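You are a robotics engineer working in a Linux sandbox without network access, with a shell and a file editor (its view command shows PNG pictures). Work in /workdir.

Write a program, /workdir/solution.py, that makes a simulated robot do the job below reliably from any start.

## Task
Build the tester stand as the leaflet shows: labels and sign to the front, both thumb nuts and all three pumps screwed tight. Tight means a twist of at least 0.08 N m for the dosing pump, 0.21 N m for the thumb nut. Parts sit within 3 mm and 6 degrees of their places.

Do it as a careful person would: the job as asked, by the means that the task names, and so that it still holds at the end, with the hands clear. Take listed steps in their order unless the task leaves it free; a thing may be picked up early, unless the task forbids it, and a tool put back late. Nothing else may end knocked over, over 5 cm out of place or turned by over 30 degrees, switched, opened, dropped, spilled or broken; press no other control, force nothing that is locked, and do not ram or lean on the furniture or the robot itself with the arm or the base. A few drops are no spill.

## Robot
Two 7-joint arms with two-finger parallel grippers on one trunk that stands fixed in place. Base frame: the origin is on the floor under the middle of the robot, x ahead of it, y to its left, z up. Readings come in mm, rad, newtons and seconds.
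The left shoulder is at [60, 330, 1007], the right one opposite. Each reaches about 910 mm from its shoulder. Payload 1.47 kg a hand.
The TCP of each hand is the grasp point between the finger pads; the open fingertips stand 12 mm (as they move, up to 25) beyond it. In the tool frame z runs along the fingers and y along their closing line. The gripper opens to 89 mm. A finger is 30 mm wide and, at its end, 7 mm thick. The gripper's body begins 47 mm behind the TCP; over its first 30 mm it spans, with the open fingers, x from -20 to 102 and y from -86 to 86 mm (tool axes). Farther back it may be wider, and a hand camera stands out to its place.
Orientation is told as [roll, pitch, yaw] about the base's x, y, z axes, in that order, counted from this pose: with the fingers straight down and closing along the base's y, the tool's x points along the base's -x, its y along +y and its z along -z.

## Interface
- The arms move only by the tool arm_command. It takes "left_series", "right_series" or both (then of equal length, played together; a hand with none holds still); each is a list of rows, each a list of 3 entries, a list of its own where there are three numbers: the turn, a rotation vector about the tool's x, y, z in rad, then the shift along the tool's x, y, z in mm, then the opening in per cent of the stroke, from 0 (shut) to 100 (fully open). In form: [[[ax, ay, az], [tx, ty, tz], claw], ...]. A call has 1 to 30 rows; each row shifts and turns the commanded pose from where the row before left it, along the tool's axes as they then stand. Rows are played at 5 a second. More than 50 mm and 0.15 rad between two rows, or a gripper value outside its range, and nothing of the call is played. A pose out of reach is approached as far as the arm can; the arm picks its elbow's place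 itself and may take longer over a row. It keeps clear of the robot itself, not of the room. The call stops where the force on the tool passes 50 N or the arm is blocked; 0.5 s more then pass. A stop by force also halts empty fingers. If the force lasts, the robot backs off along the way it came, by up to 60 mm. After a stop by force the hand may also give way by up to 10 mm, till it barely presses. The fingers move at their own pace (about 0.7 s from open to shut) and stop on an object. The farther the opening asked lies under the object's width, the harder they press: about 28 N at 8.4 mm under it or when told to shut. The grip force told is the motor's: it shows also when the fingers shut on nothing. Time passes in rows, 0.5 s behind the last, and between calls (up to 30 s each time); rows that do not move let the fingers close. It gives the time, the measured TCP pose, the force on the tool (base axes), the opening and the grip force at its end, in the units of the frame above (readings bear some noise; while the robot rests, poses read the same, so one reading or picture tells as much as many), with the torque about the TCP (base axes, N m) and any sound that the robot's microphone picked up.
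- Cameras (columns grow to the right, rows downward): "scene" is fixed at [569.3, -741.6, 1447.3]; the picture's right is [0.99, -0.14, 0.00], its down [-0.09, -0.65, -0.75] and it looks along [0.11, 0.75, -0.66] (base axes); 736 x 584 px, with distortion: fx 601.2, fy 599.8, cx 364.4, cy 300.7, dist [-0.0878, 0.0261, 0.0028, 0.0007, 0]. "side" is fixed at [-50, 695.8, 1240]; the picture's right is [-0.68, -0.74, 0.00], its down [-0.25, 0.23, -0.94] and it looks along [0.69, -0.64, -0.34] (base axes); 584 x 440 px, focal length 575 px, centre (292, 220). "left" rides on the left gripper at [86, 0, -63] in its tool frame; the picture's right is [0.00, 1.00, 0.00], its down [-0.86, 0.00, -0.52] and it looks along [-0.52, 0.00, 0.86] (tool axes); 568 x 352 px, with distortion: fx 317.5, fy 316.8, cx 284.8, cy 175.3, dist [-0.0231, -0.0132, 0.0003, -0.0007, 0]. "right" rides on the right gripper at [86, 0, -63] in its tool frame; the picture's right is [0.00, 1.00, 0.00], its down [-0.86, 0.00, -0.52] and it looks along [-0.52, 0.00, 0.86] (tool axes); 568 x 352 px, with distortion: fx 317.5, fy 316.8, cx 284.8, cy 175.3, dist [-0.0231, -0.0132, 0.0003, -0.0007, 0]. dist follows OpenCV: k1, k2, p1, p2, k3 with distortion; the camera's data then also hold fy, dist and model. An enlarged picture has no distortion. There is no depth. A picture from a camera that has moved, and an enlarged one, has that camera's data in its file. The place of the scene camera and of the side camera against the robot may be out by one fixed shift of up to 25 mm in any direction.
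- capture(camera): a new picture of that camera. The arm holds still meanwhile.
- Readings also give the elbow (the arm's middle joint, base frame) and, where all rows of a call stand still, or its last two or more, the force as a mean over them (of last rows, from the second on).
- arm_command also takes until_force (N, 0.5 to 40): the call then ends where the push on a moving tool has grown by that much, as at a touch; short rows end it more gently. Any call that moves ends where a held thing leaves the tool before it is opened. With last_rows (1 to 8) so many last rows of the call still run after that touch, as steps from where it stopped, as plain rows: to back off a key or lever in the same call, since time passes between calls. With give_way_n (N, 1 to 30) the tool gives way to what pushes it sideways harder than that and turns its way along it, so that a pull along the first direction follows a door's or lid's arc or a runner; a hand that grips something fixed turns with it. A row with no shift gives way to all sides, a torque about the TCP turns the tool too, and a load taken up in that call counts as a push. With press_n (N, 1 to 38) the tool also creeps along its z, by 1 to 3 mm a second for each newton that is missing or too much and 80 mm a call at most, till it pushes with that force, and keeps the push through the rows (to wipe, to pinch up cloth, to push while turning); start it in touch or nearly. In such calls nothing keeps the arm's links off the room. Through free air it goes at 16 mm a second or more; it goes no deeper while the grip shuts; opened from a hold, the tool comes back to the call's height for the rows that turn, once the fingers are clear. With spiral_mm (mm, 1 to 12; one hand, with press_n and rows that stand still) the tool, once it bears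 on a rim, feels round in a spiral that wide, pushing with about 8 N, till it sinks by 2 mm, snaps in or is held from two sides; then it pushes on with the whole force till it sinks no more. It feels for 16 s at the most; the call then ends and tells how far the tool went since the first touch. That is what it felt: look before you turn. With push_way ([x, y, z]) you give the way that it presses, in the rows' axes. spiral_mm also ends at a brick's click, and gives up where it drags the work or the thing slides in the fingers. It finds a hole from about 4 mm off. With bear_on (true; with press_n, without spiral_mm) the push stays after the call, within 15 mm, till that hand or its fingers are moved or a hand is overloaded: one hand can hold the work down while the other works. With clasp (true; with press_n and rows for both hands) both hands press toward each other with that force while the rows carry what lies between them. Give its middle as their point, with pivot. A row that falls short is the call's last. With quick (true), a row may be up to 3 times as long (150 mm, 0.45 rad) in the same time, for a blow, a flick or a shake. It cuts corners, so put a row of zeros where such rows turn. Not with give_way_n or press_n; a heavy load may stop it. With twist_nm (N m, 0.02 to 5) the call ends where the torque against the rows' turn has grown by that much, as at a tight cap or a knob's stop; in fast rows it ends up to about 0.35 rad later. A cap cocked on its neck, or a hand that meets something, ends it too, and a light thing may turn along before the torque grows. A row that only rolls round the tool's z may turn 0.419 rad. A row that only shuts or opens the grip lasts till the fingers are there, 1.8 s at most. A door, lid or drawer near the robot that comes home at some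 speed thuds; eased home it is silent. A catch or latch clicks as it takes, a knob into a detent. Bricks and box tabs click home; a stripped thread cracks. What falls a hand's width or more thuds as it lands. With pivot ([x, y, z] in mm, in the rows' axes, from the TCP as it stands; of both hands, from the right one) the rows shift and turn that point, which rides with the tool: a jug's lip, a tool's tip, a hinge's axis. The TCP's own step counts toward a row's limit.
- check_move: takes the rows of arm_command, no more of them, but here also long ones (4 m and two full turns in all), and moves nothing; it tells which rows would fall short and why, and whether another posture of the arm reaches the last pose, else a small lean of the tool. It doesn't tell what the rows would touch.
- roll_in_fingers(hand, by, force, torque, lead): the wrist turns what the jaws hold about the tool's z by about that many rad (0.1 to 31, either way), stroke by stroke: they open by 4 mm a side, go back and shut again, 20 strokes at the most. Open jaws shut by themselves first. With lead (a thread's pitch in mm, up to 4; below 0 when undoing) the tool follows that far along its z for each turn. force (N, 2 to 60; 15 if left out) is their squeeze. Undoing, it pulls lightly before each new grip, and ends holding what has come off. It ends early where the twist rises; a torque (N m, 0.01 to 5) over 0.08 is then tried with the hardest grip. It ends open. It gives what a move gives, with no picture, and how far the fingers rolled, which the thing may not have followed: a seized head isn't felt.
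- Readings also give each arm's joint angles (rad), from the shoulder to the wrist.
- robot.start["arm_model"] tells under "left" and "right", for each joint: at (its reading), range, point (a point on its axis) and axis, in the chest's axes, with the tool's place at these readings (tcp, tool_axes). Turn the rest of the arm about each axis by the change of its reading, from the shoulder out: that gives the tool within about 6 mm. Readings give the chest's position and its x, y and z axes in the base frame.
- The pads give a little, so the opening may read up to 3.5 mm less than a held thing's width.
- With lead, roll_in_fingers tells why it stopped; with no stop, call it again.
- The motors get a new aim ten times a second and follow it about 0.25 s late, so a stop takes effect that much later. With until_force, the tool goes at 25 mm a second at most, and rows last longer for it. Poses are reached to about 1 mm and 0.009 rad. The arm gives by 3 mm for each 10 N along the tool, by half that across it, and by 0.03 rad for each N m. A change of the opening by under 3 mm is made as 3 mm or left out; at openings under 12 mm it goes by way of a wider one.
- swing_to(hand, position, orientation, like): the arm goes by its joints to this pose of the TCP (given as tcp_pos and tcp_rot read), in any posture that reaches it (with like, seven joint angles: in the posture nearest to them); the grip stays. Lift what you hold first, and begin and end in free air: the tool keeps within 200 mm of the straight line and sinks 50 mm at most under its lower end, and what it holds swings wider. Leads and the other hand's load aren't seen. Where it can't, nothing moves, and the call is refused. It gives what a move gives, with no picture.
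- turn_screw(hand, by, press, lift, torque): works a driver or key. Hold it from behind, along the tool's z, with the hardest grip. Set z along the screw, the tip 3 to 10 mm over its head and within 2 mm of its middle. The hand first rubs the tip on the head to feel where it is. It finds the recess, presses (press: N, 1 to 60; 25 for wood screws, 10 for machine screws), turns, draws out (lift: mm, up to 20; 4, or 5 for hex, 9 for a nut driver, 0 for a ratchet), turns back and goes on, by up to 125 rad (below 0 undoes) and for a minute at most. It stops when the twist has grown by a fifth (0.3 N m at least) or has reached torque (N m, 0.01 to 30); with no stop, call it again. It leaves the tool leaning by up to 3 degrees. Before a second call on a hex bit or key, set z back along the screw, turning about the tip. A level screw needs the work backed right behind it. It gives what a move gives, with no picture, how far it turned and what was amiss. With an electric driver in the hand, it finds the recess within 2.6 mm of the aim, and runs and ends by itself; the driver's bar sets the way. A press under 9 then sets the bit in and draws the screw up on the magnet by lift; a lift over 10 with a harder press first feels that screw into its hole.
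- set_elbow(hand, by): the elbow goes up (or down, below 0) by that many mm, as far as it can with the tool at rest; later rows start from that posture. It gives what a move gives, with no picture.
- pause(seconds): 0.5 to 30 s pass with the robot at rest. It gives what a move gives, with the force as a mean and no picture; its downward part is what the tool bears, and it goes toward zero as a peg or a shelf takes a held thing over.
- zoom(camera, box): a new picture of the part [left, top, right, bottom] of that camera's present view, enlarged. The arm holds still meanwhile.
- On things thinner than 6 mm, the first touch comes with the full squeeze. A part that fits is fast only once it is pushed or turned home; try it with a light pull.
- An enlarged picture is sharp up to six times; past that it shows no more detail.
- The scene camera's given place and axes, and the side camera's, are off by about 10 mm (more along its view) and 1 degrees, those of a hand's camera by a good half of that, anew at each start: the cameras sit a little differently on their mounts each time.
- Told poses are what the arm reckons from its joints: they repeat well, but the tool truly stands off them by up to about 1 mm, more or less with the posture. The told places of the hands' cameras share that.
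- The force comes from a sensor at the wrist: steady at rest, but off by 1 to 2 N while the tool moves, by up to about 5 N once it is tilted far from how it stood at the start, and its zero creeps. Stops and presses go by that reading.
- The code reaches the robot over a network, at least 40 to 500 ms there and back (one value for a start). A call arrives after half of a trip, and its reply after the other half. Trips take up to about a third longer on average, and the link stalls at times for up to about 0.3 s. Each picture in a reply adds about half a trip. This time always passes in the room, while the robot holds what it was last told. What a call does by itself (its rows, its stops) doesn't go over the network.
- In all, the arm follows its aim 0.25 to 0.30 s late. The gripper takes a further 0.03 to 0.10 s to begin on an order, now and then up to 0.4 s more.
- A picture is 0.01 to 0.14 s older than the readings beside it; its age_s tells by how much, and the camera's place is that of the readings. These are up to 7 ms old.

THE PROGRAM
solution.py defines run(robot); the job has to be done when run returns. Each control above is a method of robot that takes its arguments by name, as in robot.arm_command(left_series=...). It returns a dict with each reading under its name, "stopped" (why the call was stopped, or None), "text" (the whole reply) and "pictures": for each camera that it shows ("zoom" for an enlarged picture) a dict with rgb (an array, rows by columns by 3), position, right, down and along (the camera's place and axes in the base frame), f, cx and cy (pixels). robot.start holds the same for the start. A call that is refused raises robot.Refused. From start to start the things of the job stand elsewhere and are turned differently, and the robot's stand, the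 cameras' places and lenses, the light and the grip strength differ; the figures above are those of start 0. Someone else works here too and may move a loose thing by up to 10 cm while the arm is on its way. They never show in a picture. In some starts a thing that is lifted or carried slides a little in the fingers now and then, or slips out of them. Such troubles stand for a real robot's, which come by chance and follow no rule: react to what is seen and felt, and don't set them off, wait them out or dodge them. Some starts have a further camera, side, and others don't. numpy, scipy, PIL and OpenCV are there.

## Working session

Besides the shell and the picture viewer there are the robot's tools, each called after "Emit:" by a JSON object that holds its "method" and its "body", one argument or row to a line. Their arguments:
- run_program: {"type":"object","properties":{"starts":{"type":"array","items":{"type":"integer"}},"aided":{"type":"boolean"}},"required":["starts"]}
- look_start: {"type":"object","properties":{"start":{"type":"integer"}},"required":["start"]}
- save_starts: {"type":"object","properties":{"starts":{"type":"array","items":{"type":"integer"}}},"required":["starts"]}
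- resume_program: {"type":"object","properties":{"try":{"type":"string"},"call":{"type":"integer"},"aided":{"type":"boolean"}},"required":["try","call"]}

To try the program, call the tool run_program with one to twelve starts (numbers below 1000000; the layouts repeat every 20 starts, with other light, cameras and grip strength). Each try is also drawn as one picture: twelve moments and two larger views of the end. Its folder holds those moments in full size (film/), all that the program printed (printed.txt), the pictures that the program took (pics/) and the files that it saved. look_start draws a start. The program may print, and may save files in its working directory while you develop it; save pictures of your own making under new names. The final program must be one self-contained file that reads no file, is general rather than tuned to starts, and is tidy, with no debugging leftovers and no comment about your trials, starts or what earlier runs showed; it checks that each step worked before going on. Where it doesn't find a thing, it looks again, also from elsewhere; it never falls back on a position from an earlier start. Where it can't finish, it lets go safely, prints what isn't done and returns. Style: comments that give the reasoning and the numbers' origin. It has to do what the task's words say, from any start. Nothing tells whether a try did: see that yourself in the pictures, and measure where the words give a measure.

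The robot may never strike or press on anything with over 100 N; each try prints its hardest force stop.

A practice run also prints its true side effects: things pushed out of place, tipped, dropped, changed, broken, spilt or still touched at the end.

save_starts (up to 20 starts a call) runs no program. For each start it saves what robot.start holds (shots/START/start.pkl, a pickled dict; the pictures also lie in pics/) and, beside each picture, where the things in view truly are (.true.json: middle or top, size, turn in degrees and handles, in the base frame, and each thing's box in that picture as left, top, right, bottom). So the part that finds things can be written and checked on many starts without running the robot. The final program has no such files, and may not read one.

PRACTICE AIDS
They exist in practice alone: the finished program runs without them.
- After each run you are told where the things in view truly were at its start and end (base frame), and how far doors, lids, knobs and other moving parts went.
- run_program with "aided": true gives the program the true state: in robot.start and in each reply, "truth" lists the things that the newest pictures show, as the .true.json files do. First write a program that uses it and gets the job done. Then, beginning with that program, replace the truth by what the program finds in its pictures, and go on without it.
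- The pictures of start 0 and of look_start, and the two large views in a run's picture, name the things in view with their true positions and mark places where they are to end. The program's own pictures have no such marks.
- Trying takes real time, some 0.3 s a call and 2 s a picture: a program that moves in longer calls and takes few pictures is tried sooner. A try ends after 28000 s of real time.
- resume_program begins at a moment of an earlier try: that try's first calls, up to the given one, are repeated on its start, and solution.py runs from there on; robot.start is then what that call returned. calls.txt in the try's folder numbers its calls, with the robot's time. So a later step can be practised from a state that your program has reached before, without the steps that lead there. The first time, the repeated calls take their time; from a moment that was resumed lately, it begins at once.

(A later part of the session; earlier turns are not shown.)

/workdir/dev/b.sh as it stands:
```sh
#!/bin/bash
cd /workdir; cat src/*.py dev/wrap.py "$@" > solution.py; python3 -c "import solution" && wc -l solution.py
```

Emit:
{"method": "run_program", "body": {
  "starts": [120,121,122,123,124,125,126,127,128,129,130,131]
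}}

```text
start 120: the program ran to its end; ended at 1280 s after 493 calls; force stops 0; side effects: none; picture: runs/052_start120/film.png
truly, at the start (base frame, mm): tester bottle middle [586.0, 307.0, 792.0], turned -70.0 degrees; tester bottle middle [567.0, 406.0, 792.0], turned -103.0 degrees; tester bottle middle [568.0, 216.0, 792.0], turned -81.0 degrees; locking plate middle [685.0, 330.0, 758.0], turned -90.0 degrees; drip tray middle [638.0, -281.0, 749.0], turned -87.0 degrees; tester sign middle [770.0, 290.0, 841.0], turned -90.0 degrees; dosing pump middle [748.0, -230.0, 812.0], turned -90.0 degrees; dosing pump middle [748.0, -300.0, 812.0], turned -90.0 degrees; dosing pump middle [748.0, -370.0, 812.0], turned -90.0 degrees; thumb nut middle [558.0, -235.0, 748.0], turned -74.0 degrees; thumb nut middle [586.0, -297.0, 748.0], turned -90.0 degrees
truly, at the end (base frame, mm): tester bottle middle [710.0, 72.0, 806.0], turned -92.0 degrees; tester bottle middle [710.0, 0.0, 806.0], turned -91.0 degrees; tester bottle middle [710.0, -72.0, 806.0], turned -92.0 degrees; locking plate middle [711.0, -1.0, 839.0], turned -90.0 degrees; drip tray middle [660.0, 0.0, 763.0], turned -90.0 degrees; tester sign middle [757.0, 0.0, 849.0], turned -90.0 degrees; dosing pump middle [704.0, 72.0, 827.0], turned -92.0 degrees; dosing pump middle [703.0, 0.0, 827.0], turned -92.0 degrees; dosing pump middle [703.0, -72.0, 827.0], turned -93.0 degrees; thumb nut middle [710.0, 126.0, 850.0], turned -93.0 degrees; thumb nut middle [710.0, -126.0, 850.0], turned -106.0 degrees
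The stand is built.

start 121: the program ran to its end; ended at 1324 s after 628 calls; force stops 0; side effects: none; picture: runs/052_start121/film.png
truly, at the start (base frame, mm): tester bottle middle [608.0, 303.0, 792.0], turned -88.0 degrees; tester bottle middle [572.0, 406.0, 792.0], turned -137.0 degrees; tester bottle middle [577.0, 151.0, 792.0], turned -111.0 degrees; locking plate middle [685.0, 330.0, 758.0], turned -90.0 degrees; drip tray middle [664.0, -268.0, 749.0], turned -91.0 degrees; tester sign middle [770.0, 290.0, 841.0], turned -90.0 degrees; dosing pump middle [748.0, -230.0, 812.0], turned -90.0 degrees; dosing pump middle [748.0, -300.0, 812.0], turned -90.0 degrees; dosing pump middle [748.0, -370.0, 812.0], turned -90.0 degrees; thumb nut middle [583.0, -94.0, 748.0], turned -74.0 degrees; thumb nut middle [550.0, -201.0, 748.0], turned -91.0 degrees; tester stand base middle [700.0, 0.0, 801.0], turned -90.0 degrees
truly, at the end (base frame, mm): tester bottle middle [709.0, 72.0, 806.0], turned -91.0 degrees; tester bottle middle [710.0, 0.0, 806.0], turned -91.0 degrees; tester bottle middle [710.0, -72.0, 806.0], turned -91.0 degrees; locking plate middle [709.0, 0.0, 839.0], turned -90.0 degrees; drip tray middle [658.0, 1.0, 763.0], turned -90.0 degrees; tester sign middle [757.0, 0.0, 849.0], turned -90.0 degrees; dosing pump middle [703.0, 72.0, 827.0], turned -91.0 degrees; dosing pump middle [703.0, 0.0, 827.0], turned -92.0 degrees; dosing pump middle [703.0, -72.0, 827.0], turned -91.0 degrees; thumb nut middle [709.0, 126.0, 850.0], turned -110.0 degrees; thumb nut middle [710.0, -126.0, 850.0], turned -28.0 degrees
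trouble: the fingers shut to 13.9 mm on the thumb nut
The stand is built.

start 122: the program ran to its end; ended at 1819 s after 698 calls; force stops 0; side effects: none; picture: runs/052_start122/film.png
truly, at the start (base frame, mm): tester bottle middle [580.0, 296.0, 792.0], turned -68.0 degrees; tester bottle middle [542.0, 411.0, 792.0], turned -118.0 degrees; tester bottle middle [553.0, 110.0, 792.0], turned -99.0 degrees; locking plate middle [685.0, 330.0, 758.0], turned -90.0 degrees; drip tray middle [615.0, -262.0, 749.0], turned -104.0 degrees; tester sign middle [770.0, 290.0, 841.0], turned -90.0 degrees; dosing pump middle [748.0, -230.0, 812.0], turned -90.0 degrees; dosing pump middle [748.0, -300.0, 812.0], turned -90.0 degrees; dosing pump middle [748.0, -370.0, 812.0], turned -90.0 degrees; thumb nut middle [542.0, -121.0, 748.0], turned -97.0 degrees; thumb nut middle [535.0, -291.0, 748.0], turned -105.0 degrees
truly, at the end (base frame, mm): tester bottle middle [710.0, 72.0, 806.0], turned -92.0 degrees; tester bottle middle [710.0, 0.0, 806.0], turned -91.0 degrees; tester bottle middle [710.0, -72.0, 806.0], turned -92.0 degrees; locking plate middle [711.0, 0.0, 839.0], turned -90.0 degrees; drip tray middle [659.0, 0.0, 763.0], turned -90.0 degrees; tester sign middle [757.0, 0.0, 849.0], turned -90.0 degrees; dosing pump middle [703.0, 72.0, 827.0], turned -89.0 degrees; dosing pump middle [703.0, -1.0, 827.0], turned -88.0 degrees; dosing pump middle [703.0, -73.0, 827.0], turned -88.0 degrees; thumb nut middle [710.0, 126.0, 850.0], turned -126.0 degrees; thumb nut middle [710.0, -126.0, 850.0], turned -128.0 degrees
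trouble: the fingers met something above the dosing pump
trouble: the sign is not in its seat
trouble: the sign is not in its seat
trouble: the sign is not in its seat
trouble: the sign is not in its seat
The stand is built.

start 123: the program ran to its end; ended at 1135 s after 490 calls; force stops 0; side effects: none; picture: runs/052_start123/film.png
truly, at the start (base frame, mm): tester bottle middle [586.0, 312.0, 792.0], turned -93.0 degrees; tester bottle middle [540.0, 410.0, 792.0], turned -113.0 degrees; tester bottle middle [560.0, 209.0, 792.0], turned -81.0 degrees; locking plate middle [685.0, 330.0, 758.0], turned -90.0 degrees; drip tray middle [611.0, -264.0, 749.0], turned -87.0 degrees; tester sign middle [770.0, 290.0, 841.0], turned -90.0 degrees; dosing pump middle [748.0, -230.0, 812.0], turned -90.0 degrees; dosing pump middle [748.0, -300.0, 812.0], turned -90.0 degrees; dosing pump middle [748.0, -370.0, 812.0], turned -90.0 degrees; thumb nut middle [548.0, -218.0, 748.0], turned -116.0 degrees; thumb nut middle [543.0, -270.0, 748.0], turned -105.0 degrees; tester stand base middle [700.0, 0.0, 801.0], turned -90.0 degrees
truly, at the end (base frame, mm): tester bottle middle [710.0, 72.0, 806.0], turned -92.0 degrees; tester bottle middle [710.0, 0.0, 806.0], turned -91.0 degrees; tester bottle middle [710.0, -72.0, 806.0], turned -92.0 degrees; locking plate middle [711.0, -1.0, 839.0], turned -90.0 degrees; drip tray middle [659.0, 1.0, 763.0], turned -90.0 degrees; tester sign middle [758.0, 0.0, 849.0], turned -90.0 degrees; dosing pump middle [704.0, 72.0, 827.0], turned -93.0 degrees; dosing pump middle [703.0, 0.0, 827.0], turned -89.0 degrees; dosing pump middle [703.0, -72.0, 827.0], turned -92.0 degrees; thumb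 nut middle [710.0, 126.0, 850.0], turned -123.0 degrees; thumb nut middle [710.0, -126.0, 850.0], turned -132.0 degrees
The stand is built.

start 124: the program ran to its end; ended at 1541 s after 600 calls; force stops 0; side effects: none; picture: runs/052_start124/film.png
truly, at the start (base frame, mm): tester bottle middle [574.0, 296.0, 792.0], turned -74.0 degrees; tester bottle middle [609.0, 414.0, 792.0], turned -105.0 degrees; tester bottle middle [559.0, 200.0, 792.0], turned -104.0 degrees; locking plate middle [685.0, 330.0, 758.0], turned -90.0 degrees; drip tray middle [651.0, -296.0, 749.0], turned -89.0 degrees; tester sign middle [770.0, 290.0, 841.0], turned -90.0 degrees; dosing pump middle [748.0, -230.0, 812.0], turned -90.0 degrees; dosing pump middle [748.0, -300.0, 812.0], turned -90.0 degrees; dosing pump middle [748.0, -370.0, 812.0], turned -90.0 degrees; thumb nut middle [549.0, -212.0, 748.0], turned -61.0 degrees; thumb nut middle [577.0, -282.0, 748.0], turned -76.0 degrees; tester stand base middle [700.0, 0.0, 801.0], turned -90.0 degrees
truly, at the end (base frame, mm): tester bottle middle [710.0, 71.0, 806.0], turned -92.0 degrees; tester bottle middle [710.0, -1.0, 806.0], turned -92.0 degrees; tester bottle middle [710.0, -73.0, 806.0], turned -92.0 degrees; locking plate middle [710.0, -1.0, 839.0], turned -90.0 degrees; drip tray middle [659.0, 0.0, 763.0], turned -90.0 degrees; tester sign middle [757.0, 0.0, 849.0], turned -90.0 degrees; dosing pump middle [703.0, 72.0, 827.0], turned -92.0 degrees; dosing pump middle [703.0, 0.0, 827.0], turned -92.0 degrees; dosing pump middle [703.0, -72.0, 827.0], turned -93.0 degrees; thumb nut middle [710.0, 125.0, 850.0], turned -96.0 degrees; thumb nut middle [710.0, -127.0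, 850.0], turned -141.0 degrees
trouble: the thumb nut is not where it was
The stand is built.

start 125: the program ran to its end; ended at 1286 s after 551 calls; force stops 0; side effects: none; picture: runs/052_start125/film.png
truly, at the start (base frame, mm): tester bottle middle [570.0, 307.0, 792.0], turned -83.0 degrees; tester bottle middle [571.0, 402.0, 792.0], turned -112.0 degrees; tester bottle middle [555.0, 98.0, 792.0], turned -59.0 degrees; locking plate middle [685.0, 330.0, 758.0], turned -90.0 degrees; drip tray middle [676.0, -271.0, 749.0], turned -96.0 degrees; tester sign middle [770.0, 290.0, 841.0], turned -90.0 degrees; dosing pump middle [748.0, -230.0, 812.0], turned -90.0 degrees; dosing pump middle [748.0, -300.0, 812.0], turned -90.0 degrees; dosing pump middle [748.0, -370.0, 812.0], turned -90.0 degrees; thumb nut middle [541.0, -252.0, 748.0], turned -67.0 degrees; thumb nut middle [594.0, -183.0, 748.0], turned -85.0 degrees
truly, at the end (base frame, mm): tester bottle middle [710.0, 72.0, 806.0], turned -92.0 degrees; tester bottle middle [710.0, 0.0, 806.0], turned -91.0 degrees; tester bottle middle [710.0, -72.0, 806.0], turned -92.0 degrees; locking plate middle [711.0, -1.0, 839.0], turned -90.0 degrees; drip tray middle [660.0, -1.0, 763.0], turned -90.0 degrees; tester sign middle [759.0, -1.0, 849.0], turned -90.0 degrees; dosing pump middle [703.0, 72.0, 827.0], turned -91.0 degrees; dosing pump middle [703.0, 0.0, 827.0], turned -92.0 degrees; dosing pump middle [703.0, -72.0, 827.0], turned -90.0 degrees; thumb nut middle [710.0, -126.0, 850.0], turned -94.0 degrees; thumb nut middle [710.0, 126.0, 850.0], turned -115.0 degrees
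trouble: the right hand stopped: stopped in row 6 (right hand): the held thing left the tool; the commanded pose is now the measured one
trouble: the sign is not in its seat
The stand is built.

start 126: the program ran to its end; ended at 1171 s after 534 calls; force stops 0; side effects: none; picture: runs/052_start126/film.png
truly, at the start (base frame, mm): tester bottle middle [546.0, 298.0, 792.0], turned -83.0 degrees; tester bottle middle [557.0, 398.0, 792.0], turned -137.0 degrees; tester bottle middle [614.0, 252.0, 792.0], turned -84.0 degrees; locking plate middle [685.0, 330.0, 758.0], turned -90.0 degrees; drip tray middle [639.0, -278.0, 749.0], turned -70.0 degrees; tester sign middle [770.0, 290.0, 841.0], turned -90.0 degrees; dosing pump middle [748.0, -230.0, 812.0], turned -90.0 degrees; dosing pump middle [748.0, -300.0, 812.0], turned -90.0 degrees; dosing pump middle [748.0, -370.0, 812.0], turned -90.0 degrees; thumb nut middle [555.0, -186.0, 748.0], turned -60.0 degrees; thumb nut middle [533.0, -315.0, 748.0], turned -65.0 degrees
truly, at the end (base frame, mm): tester bottle middle [710.0, 71.0, 806.0], turned -92.0 degrees; tester bottle middle [709.0, -1.0, 806.0], turned -92.0 degrees; tester bottle middle [709.0, -73.0, 806.0], turned -92.0 degrees; locking plate middle [710.0, -1.0, 839.0], turned -90.0 degrees; drip tray middle [658.0, 0.0, 763.0], turned -90.0 degrees; tester sign middle [757.0, -1.0, 849.0], turned -90.0 degrees; dosing pump middle [703.0, 72.0, 827.0], turned -92.0 degrees; dosing pump middle [702.0, 0.0, 827.0], turned -92.0 degrees; dosing pump middle [702.0, -73.0, 827.0], turned -89.0 degrees; thumb nut middle [710.0, 125.0, 850.0], turned -97.0 degrees; thumb nut middle [709.0, -127.0, 850.0], turned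 -79.0 degrees
trouble: the sign is not in its seat
trouble: the sign is not in its seat
The stand is built.

start 127: the program ran to its end; ended at 2329 s after 984 calls; force stops 0; side effects: none; picture: runs/052_start127/film.png
truly, at the start (base frame, mm): tester bottle middle [594.0, 295.0, 792.0], turned -61.0 degrees; tester bottle middle [575.0, 397.0, 792.0], turned -75.0 degrees; tester bottle middle [591.0, 191.0, 792.0], turned -93.0 degrees; locking plate middle [685.0, 330.0, 758.0], turned -90.0 degrees; drip tray middle [677.0, -334.0, 749.0], turned -94.0 degrees; tester sign middle [770.0, 290.0, 841.0], turned -90.0 degrees; dosing pump middle [748.0, -230.0, 812.0], turned -90.0 degrees; dosing pump middle [748.0, -300.0, 812.0], turned -90.0 degrees; dosing pump middle [748.0, -370.0, 812.0], turned -90.0 degrees; thumb nut middle [558.0, -221.0, 748.0], turned -102.0 degrees; thumb nut middle [585.0, -284.0, 748.0], turned -68.0 degrees; tester stand base middle [700.0, 0.0, 801.0], turned -90.0 degrees
truly, at the end (base frame, mm): tester bottle middle [710.0, 72.0, 806.0], turned -92.0 degrees; tester bottle middle [710.0, 0.0, 806.0], turned -91.0 degrees; tester bottle middle [710.0, -72.0, 806.0], turned -92.0 degrees; locking plate middle [711.0, -1.0, 839.0], turned -90.0 degrees; drip tray middle [659.0, -1.0, 763.0], turned -90.0 degrees; tester sign middle [758.0, 0.0, 849.0], turned -90.0 degrees; dosing pump middle [704.0, 72.0, 827.0], turned -92.0 degrees; dosing pump middle [704.0, 1.0, 827.0], turned -104.0 degrees; dosing pump middle [703.0, -72.0, 827.0], turned -90.0 degrees; thumb nut middle [710.0, 126.0, 850.0], turned -126.0 degrees; thumb nut middle [710.0, -126.0, 850.0], turned -99.0 degrees
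A pump is tight, but its nozzle points 14 degrees off the front.
trouble: the fingers met something above the dosing pump
The stand is built.

start 128: the program ran to its end; ended at 1267 s after 535 calls; force stops 0; side effects: none; picture: runs/052_start128/film.png
truly, at the start (base frame, mm): tester bottle middle [568.0, 293.0, 792.0], turned -95.0 degrees; tester bottle middle [571.0, 422.0, 792.0], turned -112.0 degrees; tester bottle middle [606.0, 198.0, 792.0], turned -80.0 degrees; locking plate middle [685.0, 330.0, 758.0], turned -90.0 degrees; drip tray middle [634.0, -264.0, 749.0], turned -99.0 degrees; tester sign middle [770.0, 290.0, 841.0], turned -90.0 degrees; dosing pump middle [748.0, -230.0, 812.0], turned -90.0 degrees; dosing pump middle [748.0, -300.0, 812.0], turned -90.0 degrees; dosing pump middle [748.0, -370.0, 812.0], turned -90.0 degrees; thumb nut middle [536.0, -256.0, 748.0], turned -116.0 degrees; thumb nut middle [565.0, -336.0, 748.0], turned -87.0 degrees
truly, at the end (base frame, mm): tester bottle middle [708.0, 71.0, 806.0], turned -91.0 degrees; tester bottle middle [709.0, -1.0, 806.0], turned -91.0 degrees; tester bottle middle [709.0, -73.0, 806.0], turned -91.0 degrees; locking plate middle [709.0, -1.0, 839.0], turned -90.0 degrees; drip tray middle [658.0, -1.0, 763.0], turned -90.0 degrees; tester sign middle [756.0, 0.0, 849.0], turned -90.0 degrees; dosing pump middle [702.0, 71.0, 827.0], turned -92.0 degrees; dosing pump middle [702.0, -1.0, 827.0], turned -91.0 degrees; dosing pump middle [703.0, -73.0, 827.0], turned -92.0 degrees; thumb nut middle [708.0, 125.0, 850.0], turned -140.0 degrees; thumb nut middle [710.0, -127.0, 850.0], turned -114.0 degrees
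trouble: the left hand stopped: stopped in row 6 (left hand): the held thing left the tool; the commanded pose is now the measured one
The stand is built.

start 129: the program ran to its end; ended at 1505 s after 650 calls; force stops 0; side effects: none; picture: runs/052_start129/film.png
truly, at the start (base frame, mm): tester bottle middle [562.0, 318.0, 792.0], turned -97.0 degrees; tester bottle middle [563.0, 417.0, 792.0], turned -112.0 degrees; tester bottle middle [568.0, 149.0, 792.0], turned -98.0 degrees; locking plate middle [685.0, 330.0, 758.0], turned -90.0 degrees; drip tray middle [668.0, -313.0, 749.0], turned -89.0 degrees; tester sign middle [770.0, 290.0, 841.0], turned -90.0 degrees; dosing pump middle [748.0, -230.0, 812.0], turned -90.0 degrees; dosing pump middle [748.0, -300.0, 812.0], turned -90.0 degrees; dosing pump middle [748.0, -370.0, 812.0], turned -90.0 degrees; thumb nut middle [563.0, -177.0, 748.0], turned -124.0 degrees; thumb nut middle [554.0, -309.0, 748.0], turned -112.0 degrees; tester stand base middle [700.0, 0.0, 801.0], turned -90.0 degrees
truly, at the end (base frame, mm): tester bottle middle [710.0, 71.0, 806.0], turned -92.0 degrees; tester bottle middle [710.0, -1.0, 806.0], turned -91.0 degrees; tester bottle middle [710.0, -73.0, 806.0], turned -92.0 degrees; locking plate middle [710.0, -1.0, 839.0], turned -90.0 degrees; drip tray middle [659.0, 0.0, 763.0], turned -90.0 degrees; tester sign middle [756.0, -1.0, 849.0], turned -90.0 degrees; dosing pump middle [703.0, 71.0, 827.0], turned -86.0 degrees; dosing pump middle [703.0, 0.0, 827.0], turned -93.0 degrees; dosing pump middle [703.0, -72.0, 827.0], turned -92.0 degrees; thumb nut middle [710.0, 125.0, 850.0], turned -139.0 degrees; thumb nut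 middle [710.0, -127.0, 850.0], turned 51.0 degrees
trouble: the left hand stopped: stopped in row 11 (left hand): the held thing left the tool; the commanded pose is now the measured one
trouble: the right hand stopped: stopped in row 4 (right hand): the held thing left the tool; the commanded pose is now the measured one
trouble: the sign is not in its seat
The stand is built.

start 130: the program ran to its end; ended at 500 s after 185 calls; force stops 0; side effects: none; picture: runs/052_start130/film.png
truly, at the start (base frame, mm): tester bottle middle [546.0, 310.0, 792.0], turned -98.0 degrees; tester bottle middle [575.0, 417.0, 792.0], turned -125.0 degrees; tester bottle middle [574.0, 198.0, 792.0], turned -82.0 degrees; locking plate middle [685.0, 330.0, 758.0], turned -90.0 degrees; drip tray middle [643.0, -266.0, 749.0], turned -96.0 degrees; tester sign middle [770.0, 290.0, 841.0], turned -90.0 degrees; dosing pump middle [748.0, -230.0, 812.0], turned -90.0 degrees; dosing pump middle [748.0, -300.0, 812.0], turned -90.0 degrees; dosing pump middle [748.0, -370.0, 812.0], turned -90.0 degrees; thumb nut middle [580.0, -206.0, 748.0], turned -103.0 degrees; thumb nut middle [540.0, -260.0, 748.0], turned -112.0 degrees; tester stand base middle [700.0, 0.0, 801.0], turned -90.0 degrees
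truly, at the end (base frame, mm): tester bottle middle [710.0, 71.0, 806.0], turned -90.0 degrees; tester bottle middle [533.0, 220.0, 792.0], turned -90.0 degrees; tester bottle middle [710.0, -72.0, 806.0], turned -90.0 degrees; locking plate middle [685.0, 330.0, 758.0], turned -90.0 degrees; drip tray middle [659.0, 0.0, 763.0], turned -90.0 degrees; tester sign middle [770.0, 290.0, 841.0], turned -90.0 degrees; dosing pump middle [748.0, -230.0, 812.0], turned -90.0 degrees; dosing pump middle [748.0, -300.0, 812.0], turned -90.0 degrees; dosing pump middle [748.0, -370.0, 812.0], turned -90.0 degrees; thumb nut middle [580.0, -206.0, 748.0], turned -103.0 degrees; thumb nut middle [540.0, -260.0, 748.0], turned -112.0 degrees
trouble: the green bottle does not look as it should in the fingers
trouble: the green bottle stopped 30.5 mm above its seat
trouble: the green bottle stopped 31.2 mm above its seat
trouble: the green bottle stopped 32.6 mm above its seat
trouble: the green bottle stopped 13.4 mm above its seat
trouble: the green bottle stopped 15.7 mm above its seat
trouble: the green bottle stopped 12.1 mm above its seat
trouble: the green bottle stopped 18.1 mm above its seat
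trouble: the green bottle stopped 17.3 mm above its seat
trouble: the green bottle stopped 17.3 mm above its seat
Given up: the green bottle could not be fitted. Not done: green bottle, locking plate, thumb nut, thumb nut, dosing pump, dosing pump, dosing pump, sign.

start 131: the program ran to its end; ended at 1259 s after 506 calls; force stops 0; side effects: none; picture: runs/052_start131/film.png
truly, at the start (base frame, mm): tester bottle middle [582.0, 298.0, 792.0], turned -103.0 degrees; tester bottle middle [546.0, 394.0, 792.0], turned -86.0 degrees; tester bottle middle [571.0, 140.0, 792.0], turned -90.0 degrees; locking plate middle [685.0, 330.0, 758.0], turned -90.0 degrees; drip tray middle [672.0, -257.0, 749.0], turned -88.0 degrees; tester sign middle [770.0, 290.0, 841.0], turned -90.0 degrees; dosing pump middle [748.0, -230.0, 812.0], turned -90.0 degrees; dosing pump middle [748.0, -300.0, 812.0], turned -90.0 degrees; dosing pump middle [748.0, -370.0, 812.0], turned -90.0 degrees; thumb nut middle [585.0, -216.0, 748.0], turned -67.0 degrees; thumb nut middle [556.0, -266.0, 748.0], turned -85.0 degrees
truly, at the end (base frame, mm): tester bottle middle [710.0, 71.0, 806.0], turned -92.0 degrees; tester bottle middle [709.0, -1.0, 806.0], turned -91.0 degrees; tester bottle middle [709.0, -73.0, 806.0], turned -92.0 degrees; locking plate middle [710.0, -1.0, 839.0], turned -90.0 degrees; drip tray middle [659.0, 0.0, 763.0], turned -90.0 degrees; tester sign middle [756.0, -1.0, 849.0], turned -90.0 degrees; dosing pump middle [703.0, 72.0, 827.0], turned -92.0 degrees; dosing pump middle [703.0, 0.0, 827.0], turned -92.0 degrees; dosing pump middle [703.0, -72.0, 827.0], turned -93.0 degrees; thumb nut middle [710.0, 125.0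, 850.0], turned -96.0 degrees; thumb nut middle [709.0, -127.0, 850.0], turned 130.0 degrees
The stand is built.
```

```bash
cd /workdir && ls runs/052_start130 && ls runs/052_start130/pics | head -5 && ls runs/052_start130/pics | wc -l && cat dev/wrap.py && cat dev/T && cat dev/com3.py
```

```text
calls.txt
film
film.png
pics
printed.txt
solution.py
000_left.json
000_left.png
000_right.json
000_right.png
000_scene.json
72


# ---- dev wrapper ----
import pickle, time, traceback, os
np.set_printoptions(precision=2, suppress=True, linewidth=220)
_LOG, _TR, _JOB, _N = [], [], [], [0]
def note(*a):
    _TR.append('   # ' + ' '.join(str(x) for x in a))
def _state(job):
    who = lambda h: None if h is None else h.name
    return dict(parts=[(None if p.pose is None else (p.pose.p, p.pose.R), who(p.holder), p.lost, getattr(getattr(p, 'label', None), 'drawn', None)) for p in [job.base] + job.parts],
                fix=[(f.pose.p, f.pose.R) for f in job.fixtures], bench=job.bench,
                hands=[(h.pose.p, h.pose.R, h.width, h.opening, h.mount.p, h.mount.R, h in job.parked) for h in job.hands], offs=[h.offset for h in job.hands])
class _Spy:
    def __init__(s, r): s._r = r; s.start = r.start
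    def __getattr__(s, name):
        f = getattr(s._r, name)
        if name == 'Refused': return f
        def call(**k):
            r = f(**k); _N[0] += 1
            hn = k.get('hand') or k.get('camera') or ('left' if 'left_series' in k else 'right')
            if hn not in ('left', 'right'): hn = 'left'
            rows = k.get(hn + '_series')
            line = '%d t=%.1f %s %s' % (_N[0], r.get('clock', 0), name[:4], hn[0])
            if name == 'capture':
                line += ' shot %d' % len(_LOG)
                _LOG.append((_N[0], hn, _state(_JOB[0]), dict(r["pictures"][hn], rgb=cv2.imencode('.png', r["pictures"][hn]['rgb'])[1]), r.get("truth")))
            elif hn + '_tcp_pos' in r:
                P = Pose(r[hn + '_tcp_pos'], Rotation.from_euler('xyz', r[hn + '_tcp_rot']).as_matrix() @ DOWN)
                line += ' n=%d %s %s F%s M%s w=%.1f' % (len(rows or []), {a: b for a, b in k.items() if a in ('until_force', 'press_n', 'twist_nm', 'spiral_mm')} or '', P,
                    np.array(r[hn + '_wrist_force']), np.array(r[hn + '_moment']), r[hn + '_width'])
                line += ' q[%s]' % ' '.join('%.1f' % q for q in r[hn + '_joint angles'])
                if r['stopped']: line += ' STOP ' + r['stopped'][:110]
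                line += ''.join(' | ' + l[:160] for l in r['text'].split('\n') if any(w in l for w in ('sound', 'out of reach', 'spiral', 'heard')))
            _TR.append(line)
            return r
        return call
def _traced(owner, name):
    f = owner[name] if isinstance(owner, dict) else getattr(owner, name)
    def g(*a, **k):
        t = time.process_time(); r = f(*a, **k)
        p = [x for x in a if isinstance(x, Part)]
        note(name, *[(x.name, x.pose) for x in p], r if not isinstance(r, float) else round(r, 2), 'cpu %.1f' % (time.process_time() - t), a[0].base.pose if name == 'align' else '')
        return r
    owner.__setitem__(name, g) if isinstance(owner, dict) else setattr(owner, name, g)
for _n in ('refine', 'calibrate', 'face_label'): _traced(globals(), _n)
for _n in ('sight', 'align', 'arc'): _traced(Job, _n)
_init = Job.__init__
def _init2(self, robot):
    _init(self, robot); _JOB.append(self)
Job.__init__ = _init2
_persist = Job.persist
def _persist2(self, part, *a):
    note('==== STEP', part.name, 'call', _N[0]); _CK.append((_N[0], _state(self))); return _persist(self, part, *a)
Job.persist = _persist2
_CK, _LK = [], []
_locate0 = Scene.locate
def _locate1(self, part):
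    note('==== LOCATE', len(_LK), part.name, 'call', _N[0], 'shot', len(_LOG)); _LK.append((_N[0], _state(self))); _locate0(self, part)
    note('found', part.name, part.pose, np.round(part.pose.R[:, 2], 1))
Scene.locate = _locate1
_print = print
def print(*a):
    note('PRINT', *a); _print('[%d]' % _N[0], ' '.join(map(str, a))[:110])
_run = run
def run(robot):
    t = time.time()
    try:
        _run(_Spy(robot))
    except Trouble as tr:
        note(traceback.format_exc()); _print("GAVE UP", tr)
    except Exception:
        note(traceback.format_exc()); _print(traceback.format_exc()[-500:])
    finally:
        _CK.append((_N[0], _state(_JOB[0])))
        _print('calls', _N[0], 'shots', len(_LOG), 'wall %.0f' % (time.time() - t))
        open('trace.txt', 'w').write('\n'.join(_TR)); pickle.dump(([], _CK), open('log.pkl', 'wb')); pickle.dump(_LK, open('loc.pkl', 'wb'))
        for k in range(0, len(_LOG), 50): pickle.dump(_LOG[k:k + 50], open('log%02d.pkl' % (k // 50), 'wb'))
#!/bin/bash
# T RUN FROM TO : compact trace between calls
awk -v a=$2 -v b=$3 '/^[0-9]+ /{n=$1} n>=a && n<=b' /workdir/runs/$1/trace.txt | grep -v "# arc\|# align None" | sed 's/ q\[[^]]*\]//; s/ t=[0-9.]*//; s/arm_ //; s/ cpu [0-9.]*//; s/stopped in row/row/; s/the force on the tool changed by as much as was asked.*/touch/' | { [ -n "$4" ] && cat || sed 's/ M\[[^]]*\]//'; } | cut -c1-190
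exec(open('/workdir/dev/com2.py').read())
def note(*a): print(*a)
class FakeRobot:
    start=pickle.load(open('/workdir/shots/0/start.pkl','rb'))
def setstate(job,st):
    H={h.name:h for h in job.hands}; H['base']=job.base; H[None]=None
    for h,(p,R,w,o,mp,mR,pk) in zip(job.hands,st['hands']):
        h.pose=Pose(p,R); h.width=w; h.opening=o; h.mount=Pose(mp,mR); h.load=None
    for q,(pose,who,lost,lab) in zip([job.base]+job.parts,st['parts']):
        q.pose=None if pose is None else Pose(*pose); q.holder=H[who]; q.lost=lost
        if lab is not None: q.label.drawn=lab
        if who in('left','right'): H[who].load=q
    job.bench=st['bench']
    for h,o in zip(job.hands,st.get('offs',[np.zeros(3)]*2)): h.shoulder=h.shoulder+o-h.offset; h.offset=o
    job.parked={h for h,x in zip(job.hands,st['hands']) if x[6]}
    if st['fix']:
        keep=[(q,q.pose) for q in job.parts]
        for q in job.parts: q.pose=Pose(np.random.rand(3))
        job.set_fixtures()
        for q,p in keep: q.pose=p
        for f,p in zip(job.fixtures,st['fix']): f.pose=Pose(*p)
        job.plate.home=job.fixtures[0].pose; job.sign.home=job.fixtures[1].pose
_C={}
def logof(run):
    if run not in _C:
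        _C[run]=pickle.load(open(f'/workdir/runs/{run}/log.pkl','rb'))
        for f in sorted(glob.glob(f'/workdir/runs/{run}/log[0-9]*.pkl')): _C[run][0].extend(pickle.load(open(f,'rb')))
    return _C[run]
def at(run,i):
    """job and shot at shot i"""
    L,CK=logof(run); n,hn,st,pic,tr=L[i]; job=Job(FakeRobot); setstate(job,st)
    if pic['rgb'].ndim<3: pic=dict(pic,rgb=cv2.imdecode(pic['rgb'],1))
    return job,Shot(pic,job.hands[hn=='right'])
def show(run,ids,out='pics/m.png',cols=2,wires=True,size=(852,528)):
    ims=[]
    for i in ids:
        j,s=at(run,i); ims.append(wire(s,[t for t in j.things() if t.tone is not None] if wires else [],sc=2))
    mont(ims,out,cols=cols,labels=list(ids),flip=False,size=size)
```

View /workdir/runs/052_start130/film.png

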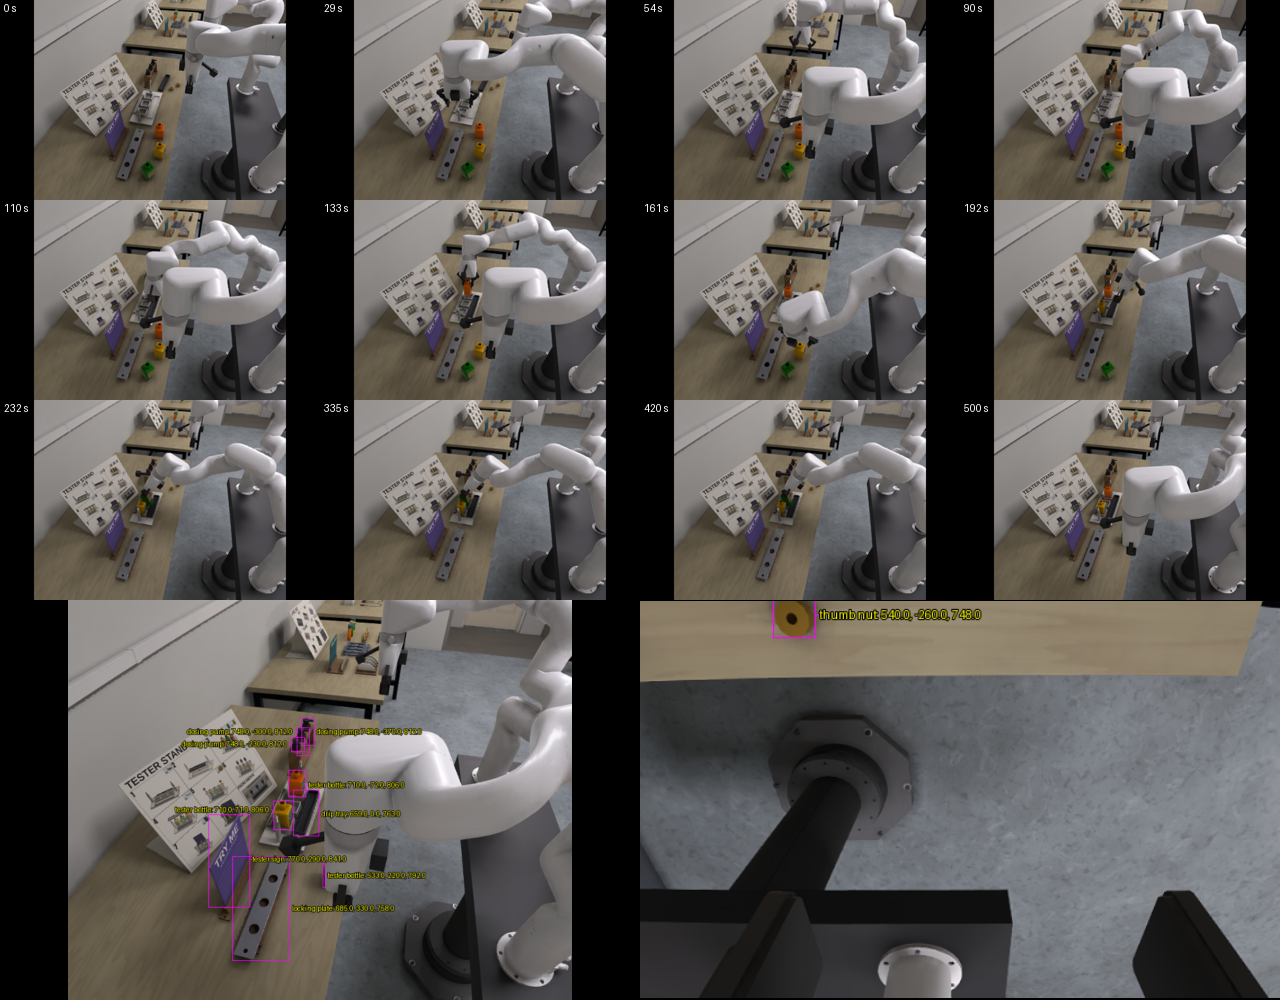

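```bash
cd /workdir && dev/b.sh
```

```text
2201 solution.py
```

Emit:
{"method": "run_program", "body": {
  "starts": [130,127,122,126]
}}

```text
start 130: the program ran to its end; ended at 1737 s after 722 calls; force stops 0; side effects: none; picture: runs/053_start130/film.png
truly, at the start (base frame, mm): tester bottle middle [546.0, 310.0, 792.0], turned -98.0 degrees; tester bottle middle [575.0, 417.0, 792.0], turned -125.0 degrees; tester bottle middle [574.0, 198.0, 792.0], turned -82.0 degrees; locking plate middle [685.0, 330.0, 758.0], turned -90.0 degrees; drip tray middle [643.0, -266.0, 749.0], turned -96.0 degrees; tester sign middle [770.0, 290.0, 841.0], turned -90.0 degrees; dosing pump middle [748.0, -230.0, 812.0], turned -90.0 degrees; dosing pump middle [748.0, -300.0, 812.0], turned -90.0 degrees; dosing pump middle [748.0, -370.0, 812.0], turned -90.0 degrees; thumb nut middle [580.0, -206.0, 748.0], turned -103.0 degrees; thumb nut middle [540.0, -260.0, 748.0], turned -112.0 degrees; tester stand base middle [700.0, 0.0, 801.0], turned -90.0 degrees
truly, at the end (base frame, mm): tester bottle middle [710.0, 72.0, 806.0], turned -92.0 degrees; tester bottle middle [710.0, -1.0, 806.0], turned -92.0 degrees; tester bottle middle [710.0, -72.0, 806.0], turned -91.0 degrees; locking plate middle [711.0, -1.0, 839.0], turned -90.0 degrees; drip tray middle [659.0, 0.0, 763.0], turned -90.0 degrees; tester sign middle [757.0, -1.0, 849.0], turned -90.0 degrees; dosing pump middle [703.0, 72.0, 827.0], turned -92.0 degrees; dosing pump middle [703.0, 0.0, 827.0], turned -92.0 degrees; dosing pump middle [703.0, -72.0, 827.0], turned -92.0 degrees; thumb nut middle [710.0, 126.0, 850.0], turned -118.0 degrees; thumb nut middle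 [710.0, -126.0, 850.0], turned -144.0 degrees
[721] The stand is built.
calls 722 shots 96 wall 1879

start 127: the program ran to its end; ended at 1825 s after 759 calls; force stops 0; side effects: none; picture: runs/053_start127/film.png
truly, at the start (base frame, mm): tester bottle middle [594.0, 295.0, 792.0], turned -61.0 degrees; tester bottle middle [575.0, 397.0, 792.0], turned -75.0 degrees; tester bottle middle [591.0, 191.0, 792.0], turned -93.0 degrees; locking plate middle [685.0, 330.0, 758.0], turned -90.0 degrees; drip tray middle [677.0, -334.0, 749.0], turned -94.0 degrees; tester sign middle [770.0, 290.0, 841.0], turned -90.0 degrees; dosing pump middle [748.0, -230.0, 812.0], turned -90.0 degrees; dosing pump middle [748.0, -300.0, 812.0], turned -90.0 degrees; dosing pump middle [748.0, -370.0, 812.0], turned -90.0 degrees; thumb nut middle [558.0, -221.0, 748.0], turned -102.0 degrees; thumb nut middle [585.0, -284.0, 748.0], turned -68.0 degrees; tester stand base middle [700.0, 0.0, 801.0], turned -90.0 degrees
truly, at the end (base frame, mm): tester bottle middle [710.0, 72.0, 806.0], turned -91.0 degrees; tester bottle middle [710.0, 0.0, 806.0], turned -91.0 degrees; tester bottle middle [710.0, -72.0, 806.0], turned -92.0 degrees; locking plate middle [710.0, -1.0, 839.0], turned -90.0 degrees; drip tray middle [659.0, -1.0, 763.0], turned -90.0 degrees; tester sign middle [757.0, 0.0, 849.0], turned -90.0 degrees; dosing pump middle [703.0, 72.0, 827.0], turned -90.0 degrees; dosing pump middle [703.0, 0.0, 827.0], turned -90.0 degrees; dosing pump middle [703.0, -72.0, 827.0], turned -90.0 degrees; thumb nut middle [710.0, 126.0, 850.0], turned -137.0 degrees; thumb nut middle [710.0, -126.0, 850.0], turned 33.0 degrees
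[126] trouble: the thumb nut is not where it was
[141] trouble: the thumb nut is not where it was
[223] trouble: the left hand stopped: stopped in row 8 (left hand): the held thing left the tool; the commanded pose
[758] The stand is built.
calls 759 shots 101 wall 1946

start 122: the program ran to its end; ended at 1469 s after 566 calls; force stops 0; side effects: none; picture: runs/053_start122/film.png
truly, at the start (base frame, mm): tester bottle middle [580.0, 296.0, 792.0], turned -68.0 degrees; tester bottle middle [542.0, 411.0, 792.0], turned -118.0 degrees; tester bottle middle [553.0, 110.0, 792.0], turned -99.0 degrees; locking plate middle [685.0, 330.0, 758.0], turned -90.0 degrees; drip tray middle [615.0, -262.0, 749.0], turned -104.0 degrees; tester sign middle [770.0, 290.0, 841.0], turned -90.0 degrees; dosing pump middle [748.0, -230.0, 812.0], turned -90.0 degrees; dosing pump middle [748.0, -300.0, 812.0], turned -90.0 degrees; dosing pump middle [748.0, -370.0, 812.0], turned -90.0 degrees; thumb nut middle [542.0, -121.0, 748.0], turned -97.0 degrees; thumb nut middle [535.0, -291.0, 748.0], turned -105.0 degrees
truly, at the end (base frame, mm): tester bottle middle [710.0, 72.0, 806.0], turned -92.0 degrees; tester bottle middle [710.0, 0.0, 806.0], turned -91.0 degrees; tester bottle middle [710.0, -72.0, 806.0], turned -92.0 degrees; locking plate middle [710.0, -1.0, 839.0], turned -90.0 degrees; drip tray middle [659.0, 0.0, 763.0], turned -90.0 degrees; tester sign middle [757.0, -1.0, 849.0], turned -90.0 degrees; dosing pump middle [703.0, 72.0, 827.0], turned -93.0 degrees; dosing pump middle [703.0, 0.0, 827.0], turned -90.0 degrees; dosing pump middle [703.0, -72.0, 827.0], turned -93.0 degrees; thumb nut middle [710.0, 126.0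, 850.0], turned -123.0 degrees; thumb nut middle [710.0, -126.0, 850.0], turned 54.0 degrees
[131] trouble: the right hand stopped: stopped in row 8 (right hand): the held thing left the tool; the commanded po
[565] The stand is built.
calls 566 shots 79 wall 1603

start 126: the program ran to its end; ended at 1076 s after 504 calls; force stops 0; side effects: none; picture: runs/053_start126/film.png
truly, at the start (base frame, mm): tester bottle middle [546.0, 298.0, 792.0], turned -83.0 degrees; tester bottle middle [557.0, 398.0, 792.0], turned -137.0 degrees; tester bottle middle [614.0, 252.0, 792.0], turned -84.0 degrees; locking plate middle [685.0, 330.0, 758.0], turned -90.0 degrees; drip tray middle [639.0, -278.0, 749.0], turned -70.0 degrees; tester sign middle [770.0, 290.0, 841.0], turned -90.0 degrees; dosing pump middle [748.0, -230.0, 812.0], turned -90.0 degrees; dosing pump middle [748.0, -300.0, 812.0], turned -90.0 degrees; dosing pump middle [748.0, -370.0, 812.0], turned -90.0 degrees; thumb nut middle [555.0, -186.0, 748.0], turned -60.0 degrees; thumb nut middle [533.0, -315.0, 748.0], turned -65.0 degrees
truly, at the end (base frame, mm): tester bottle middle [710.0, 72.0, 806.0], turned -92.0 degrees; tester bottle middle [710.0, 0.0, 806.0], turned -91.0 degrees; tester bottle middle [710.0, -72.0, 806.0], turned -92.0 degrees; locking plate middle [711.0, -1.0, 839.0], turned -90.0 degrees; drip tray middle [660.0, 0.0, 763.0], turned -90.0 degrees; tester sign middle [759.0, 0.0, 849.0], turned -90.0 degrees; dosing pump middle [703.0, 72.0, 827.0], turned -92.0 degrees; dosing pump middle [704.0, 0.0, 827.0], turned -92.0 degrees; dosing pump middle [703.0, -72.0, 827.0], turned -93.0 degrees; thumb nut middle [710.0, 126.0, 850.0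], turned -81.0 degrees; thumb nut middle [710.0, -126.0, 850.0], turned -94.0 degrees
[503] The stand is built.
calls 504 shots 66 wall 1228
```

```bash
cd /workdir && sed -n '78,112p' runs/052_start130/calls.txt | cut -c1-260; ls runs/052_start130/pics | tr '\n' ' '; cat runs/052_start130/pics/$(ls runs/052_start130/pics | grep json | tail -1)
```

```text
78 182.0 s arm_command
79 183.2 s arm_command
80 185.1 s arm_command
81 186.3 s arm_command
82 188.1 s arm_command
83 192.0 s arm_command
84 192.2 s capture
85 197.8 s arm_command
86 198.1 s capture
87 199.5 s arm_command
88 200.7 s arm_command
89 204.8 s arm_command
90 206.0 s arm_command
91 208.6 s arm_command
92 214.7 s arm_command
93 215.0 s capture
94 219.9 s arm_command
95 220.2 s capture
96 224.9 s arm_command
97 227.3 s arm_command
98 228.8 s arm_command
99 229.1 s capture
100 231.1 s arm_command
101 232.4 s arm_command
102 233.7 s arm_command
103 235.3 s arm_command
104 252.8 s arm_command
105 254.4 s arm_command
106 255.7 s arm_command
107 255.9 s capture
108 257.9 s arm_command
109 259.2 s arm_command
110 260.4 s arm_command
111 262.0 s arm_command
112 279.4 s arm_command
000_left.json 000_left.png 000_right.json 000_right.png 000_scene.json 000_scene.png 000_side.json 000_side.png 003_left.json 003_left.png 007_right.json 007_right.png 009_left.json 009_left.png 012_left.json 012_left.png 014_left.json 014_left.png 017_left.json 017_left.png 021_right.json 021_right.png 024_right.json 024_right.png 026_right.json 026_right.png 029_right.json 029_right.png 033_left.json 033_left.png 037_right.json 037_right.png 047_right.json 047_right.png 059_right.json 059_right.png 062_right.json 062_right.png 071_right.json 071_right.png 083_right.json 083_right.png 087_left.json 087_left.png 095_left.json 095_left.png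 106_left.json 106_left.png 108_left.json 108_left.png 116_left.json 116_left.png 119_right.json 119_right.png 123_left.json 123_left.png 133_left.json 133_left.png 142_left.json 142_left.png 151_left.json 151_left.png 161_left.json 161_left.png 171_left.json 171_left.png 181_left.json 181_left.png 191_left.json 191_left.png 201_left.json 201_left.png {"position": [744.7, -1.9, 996.1], "right": [-0.0043, -1.0, 0.0027], "down": [-0.9997, 0.0044, 0.0239], "along": [-0.0239, -0.0026, -0.9997], "f": 317.5, "cx": 284.8, "cy": 175.3, "fy": 316.8, "dist": [-0.0231, -0.0132, 0.0003, -0.0007, 0], "model": "radial", "age_s": 0.125}
```

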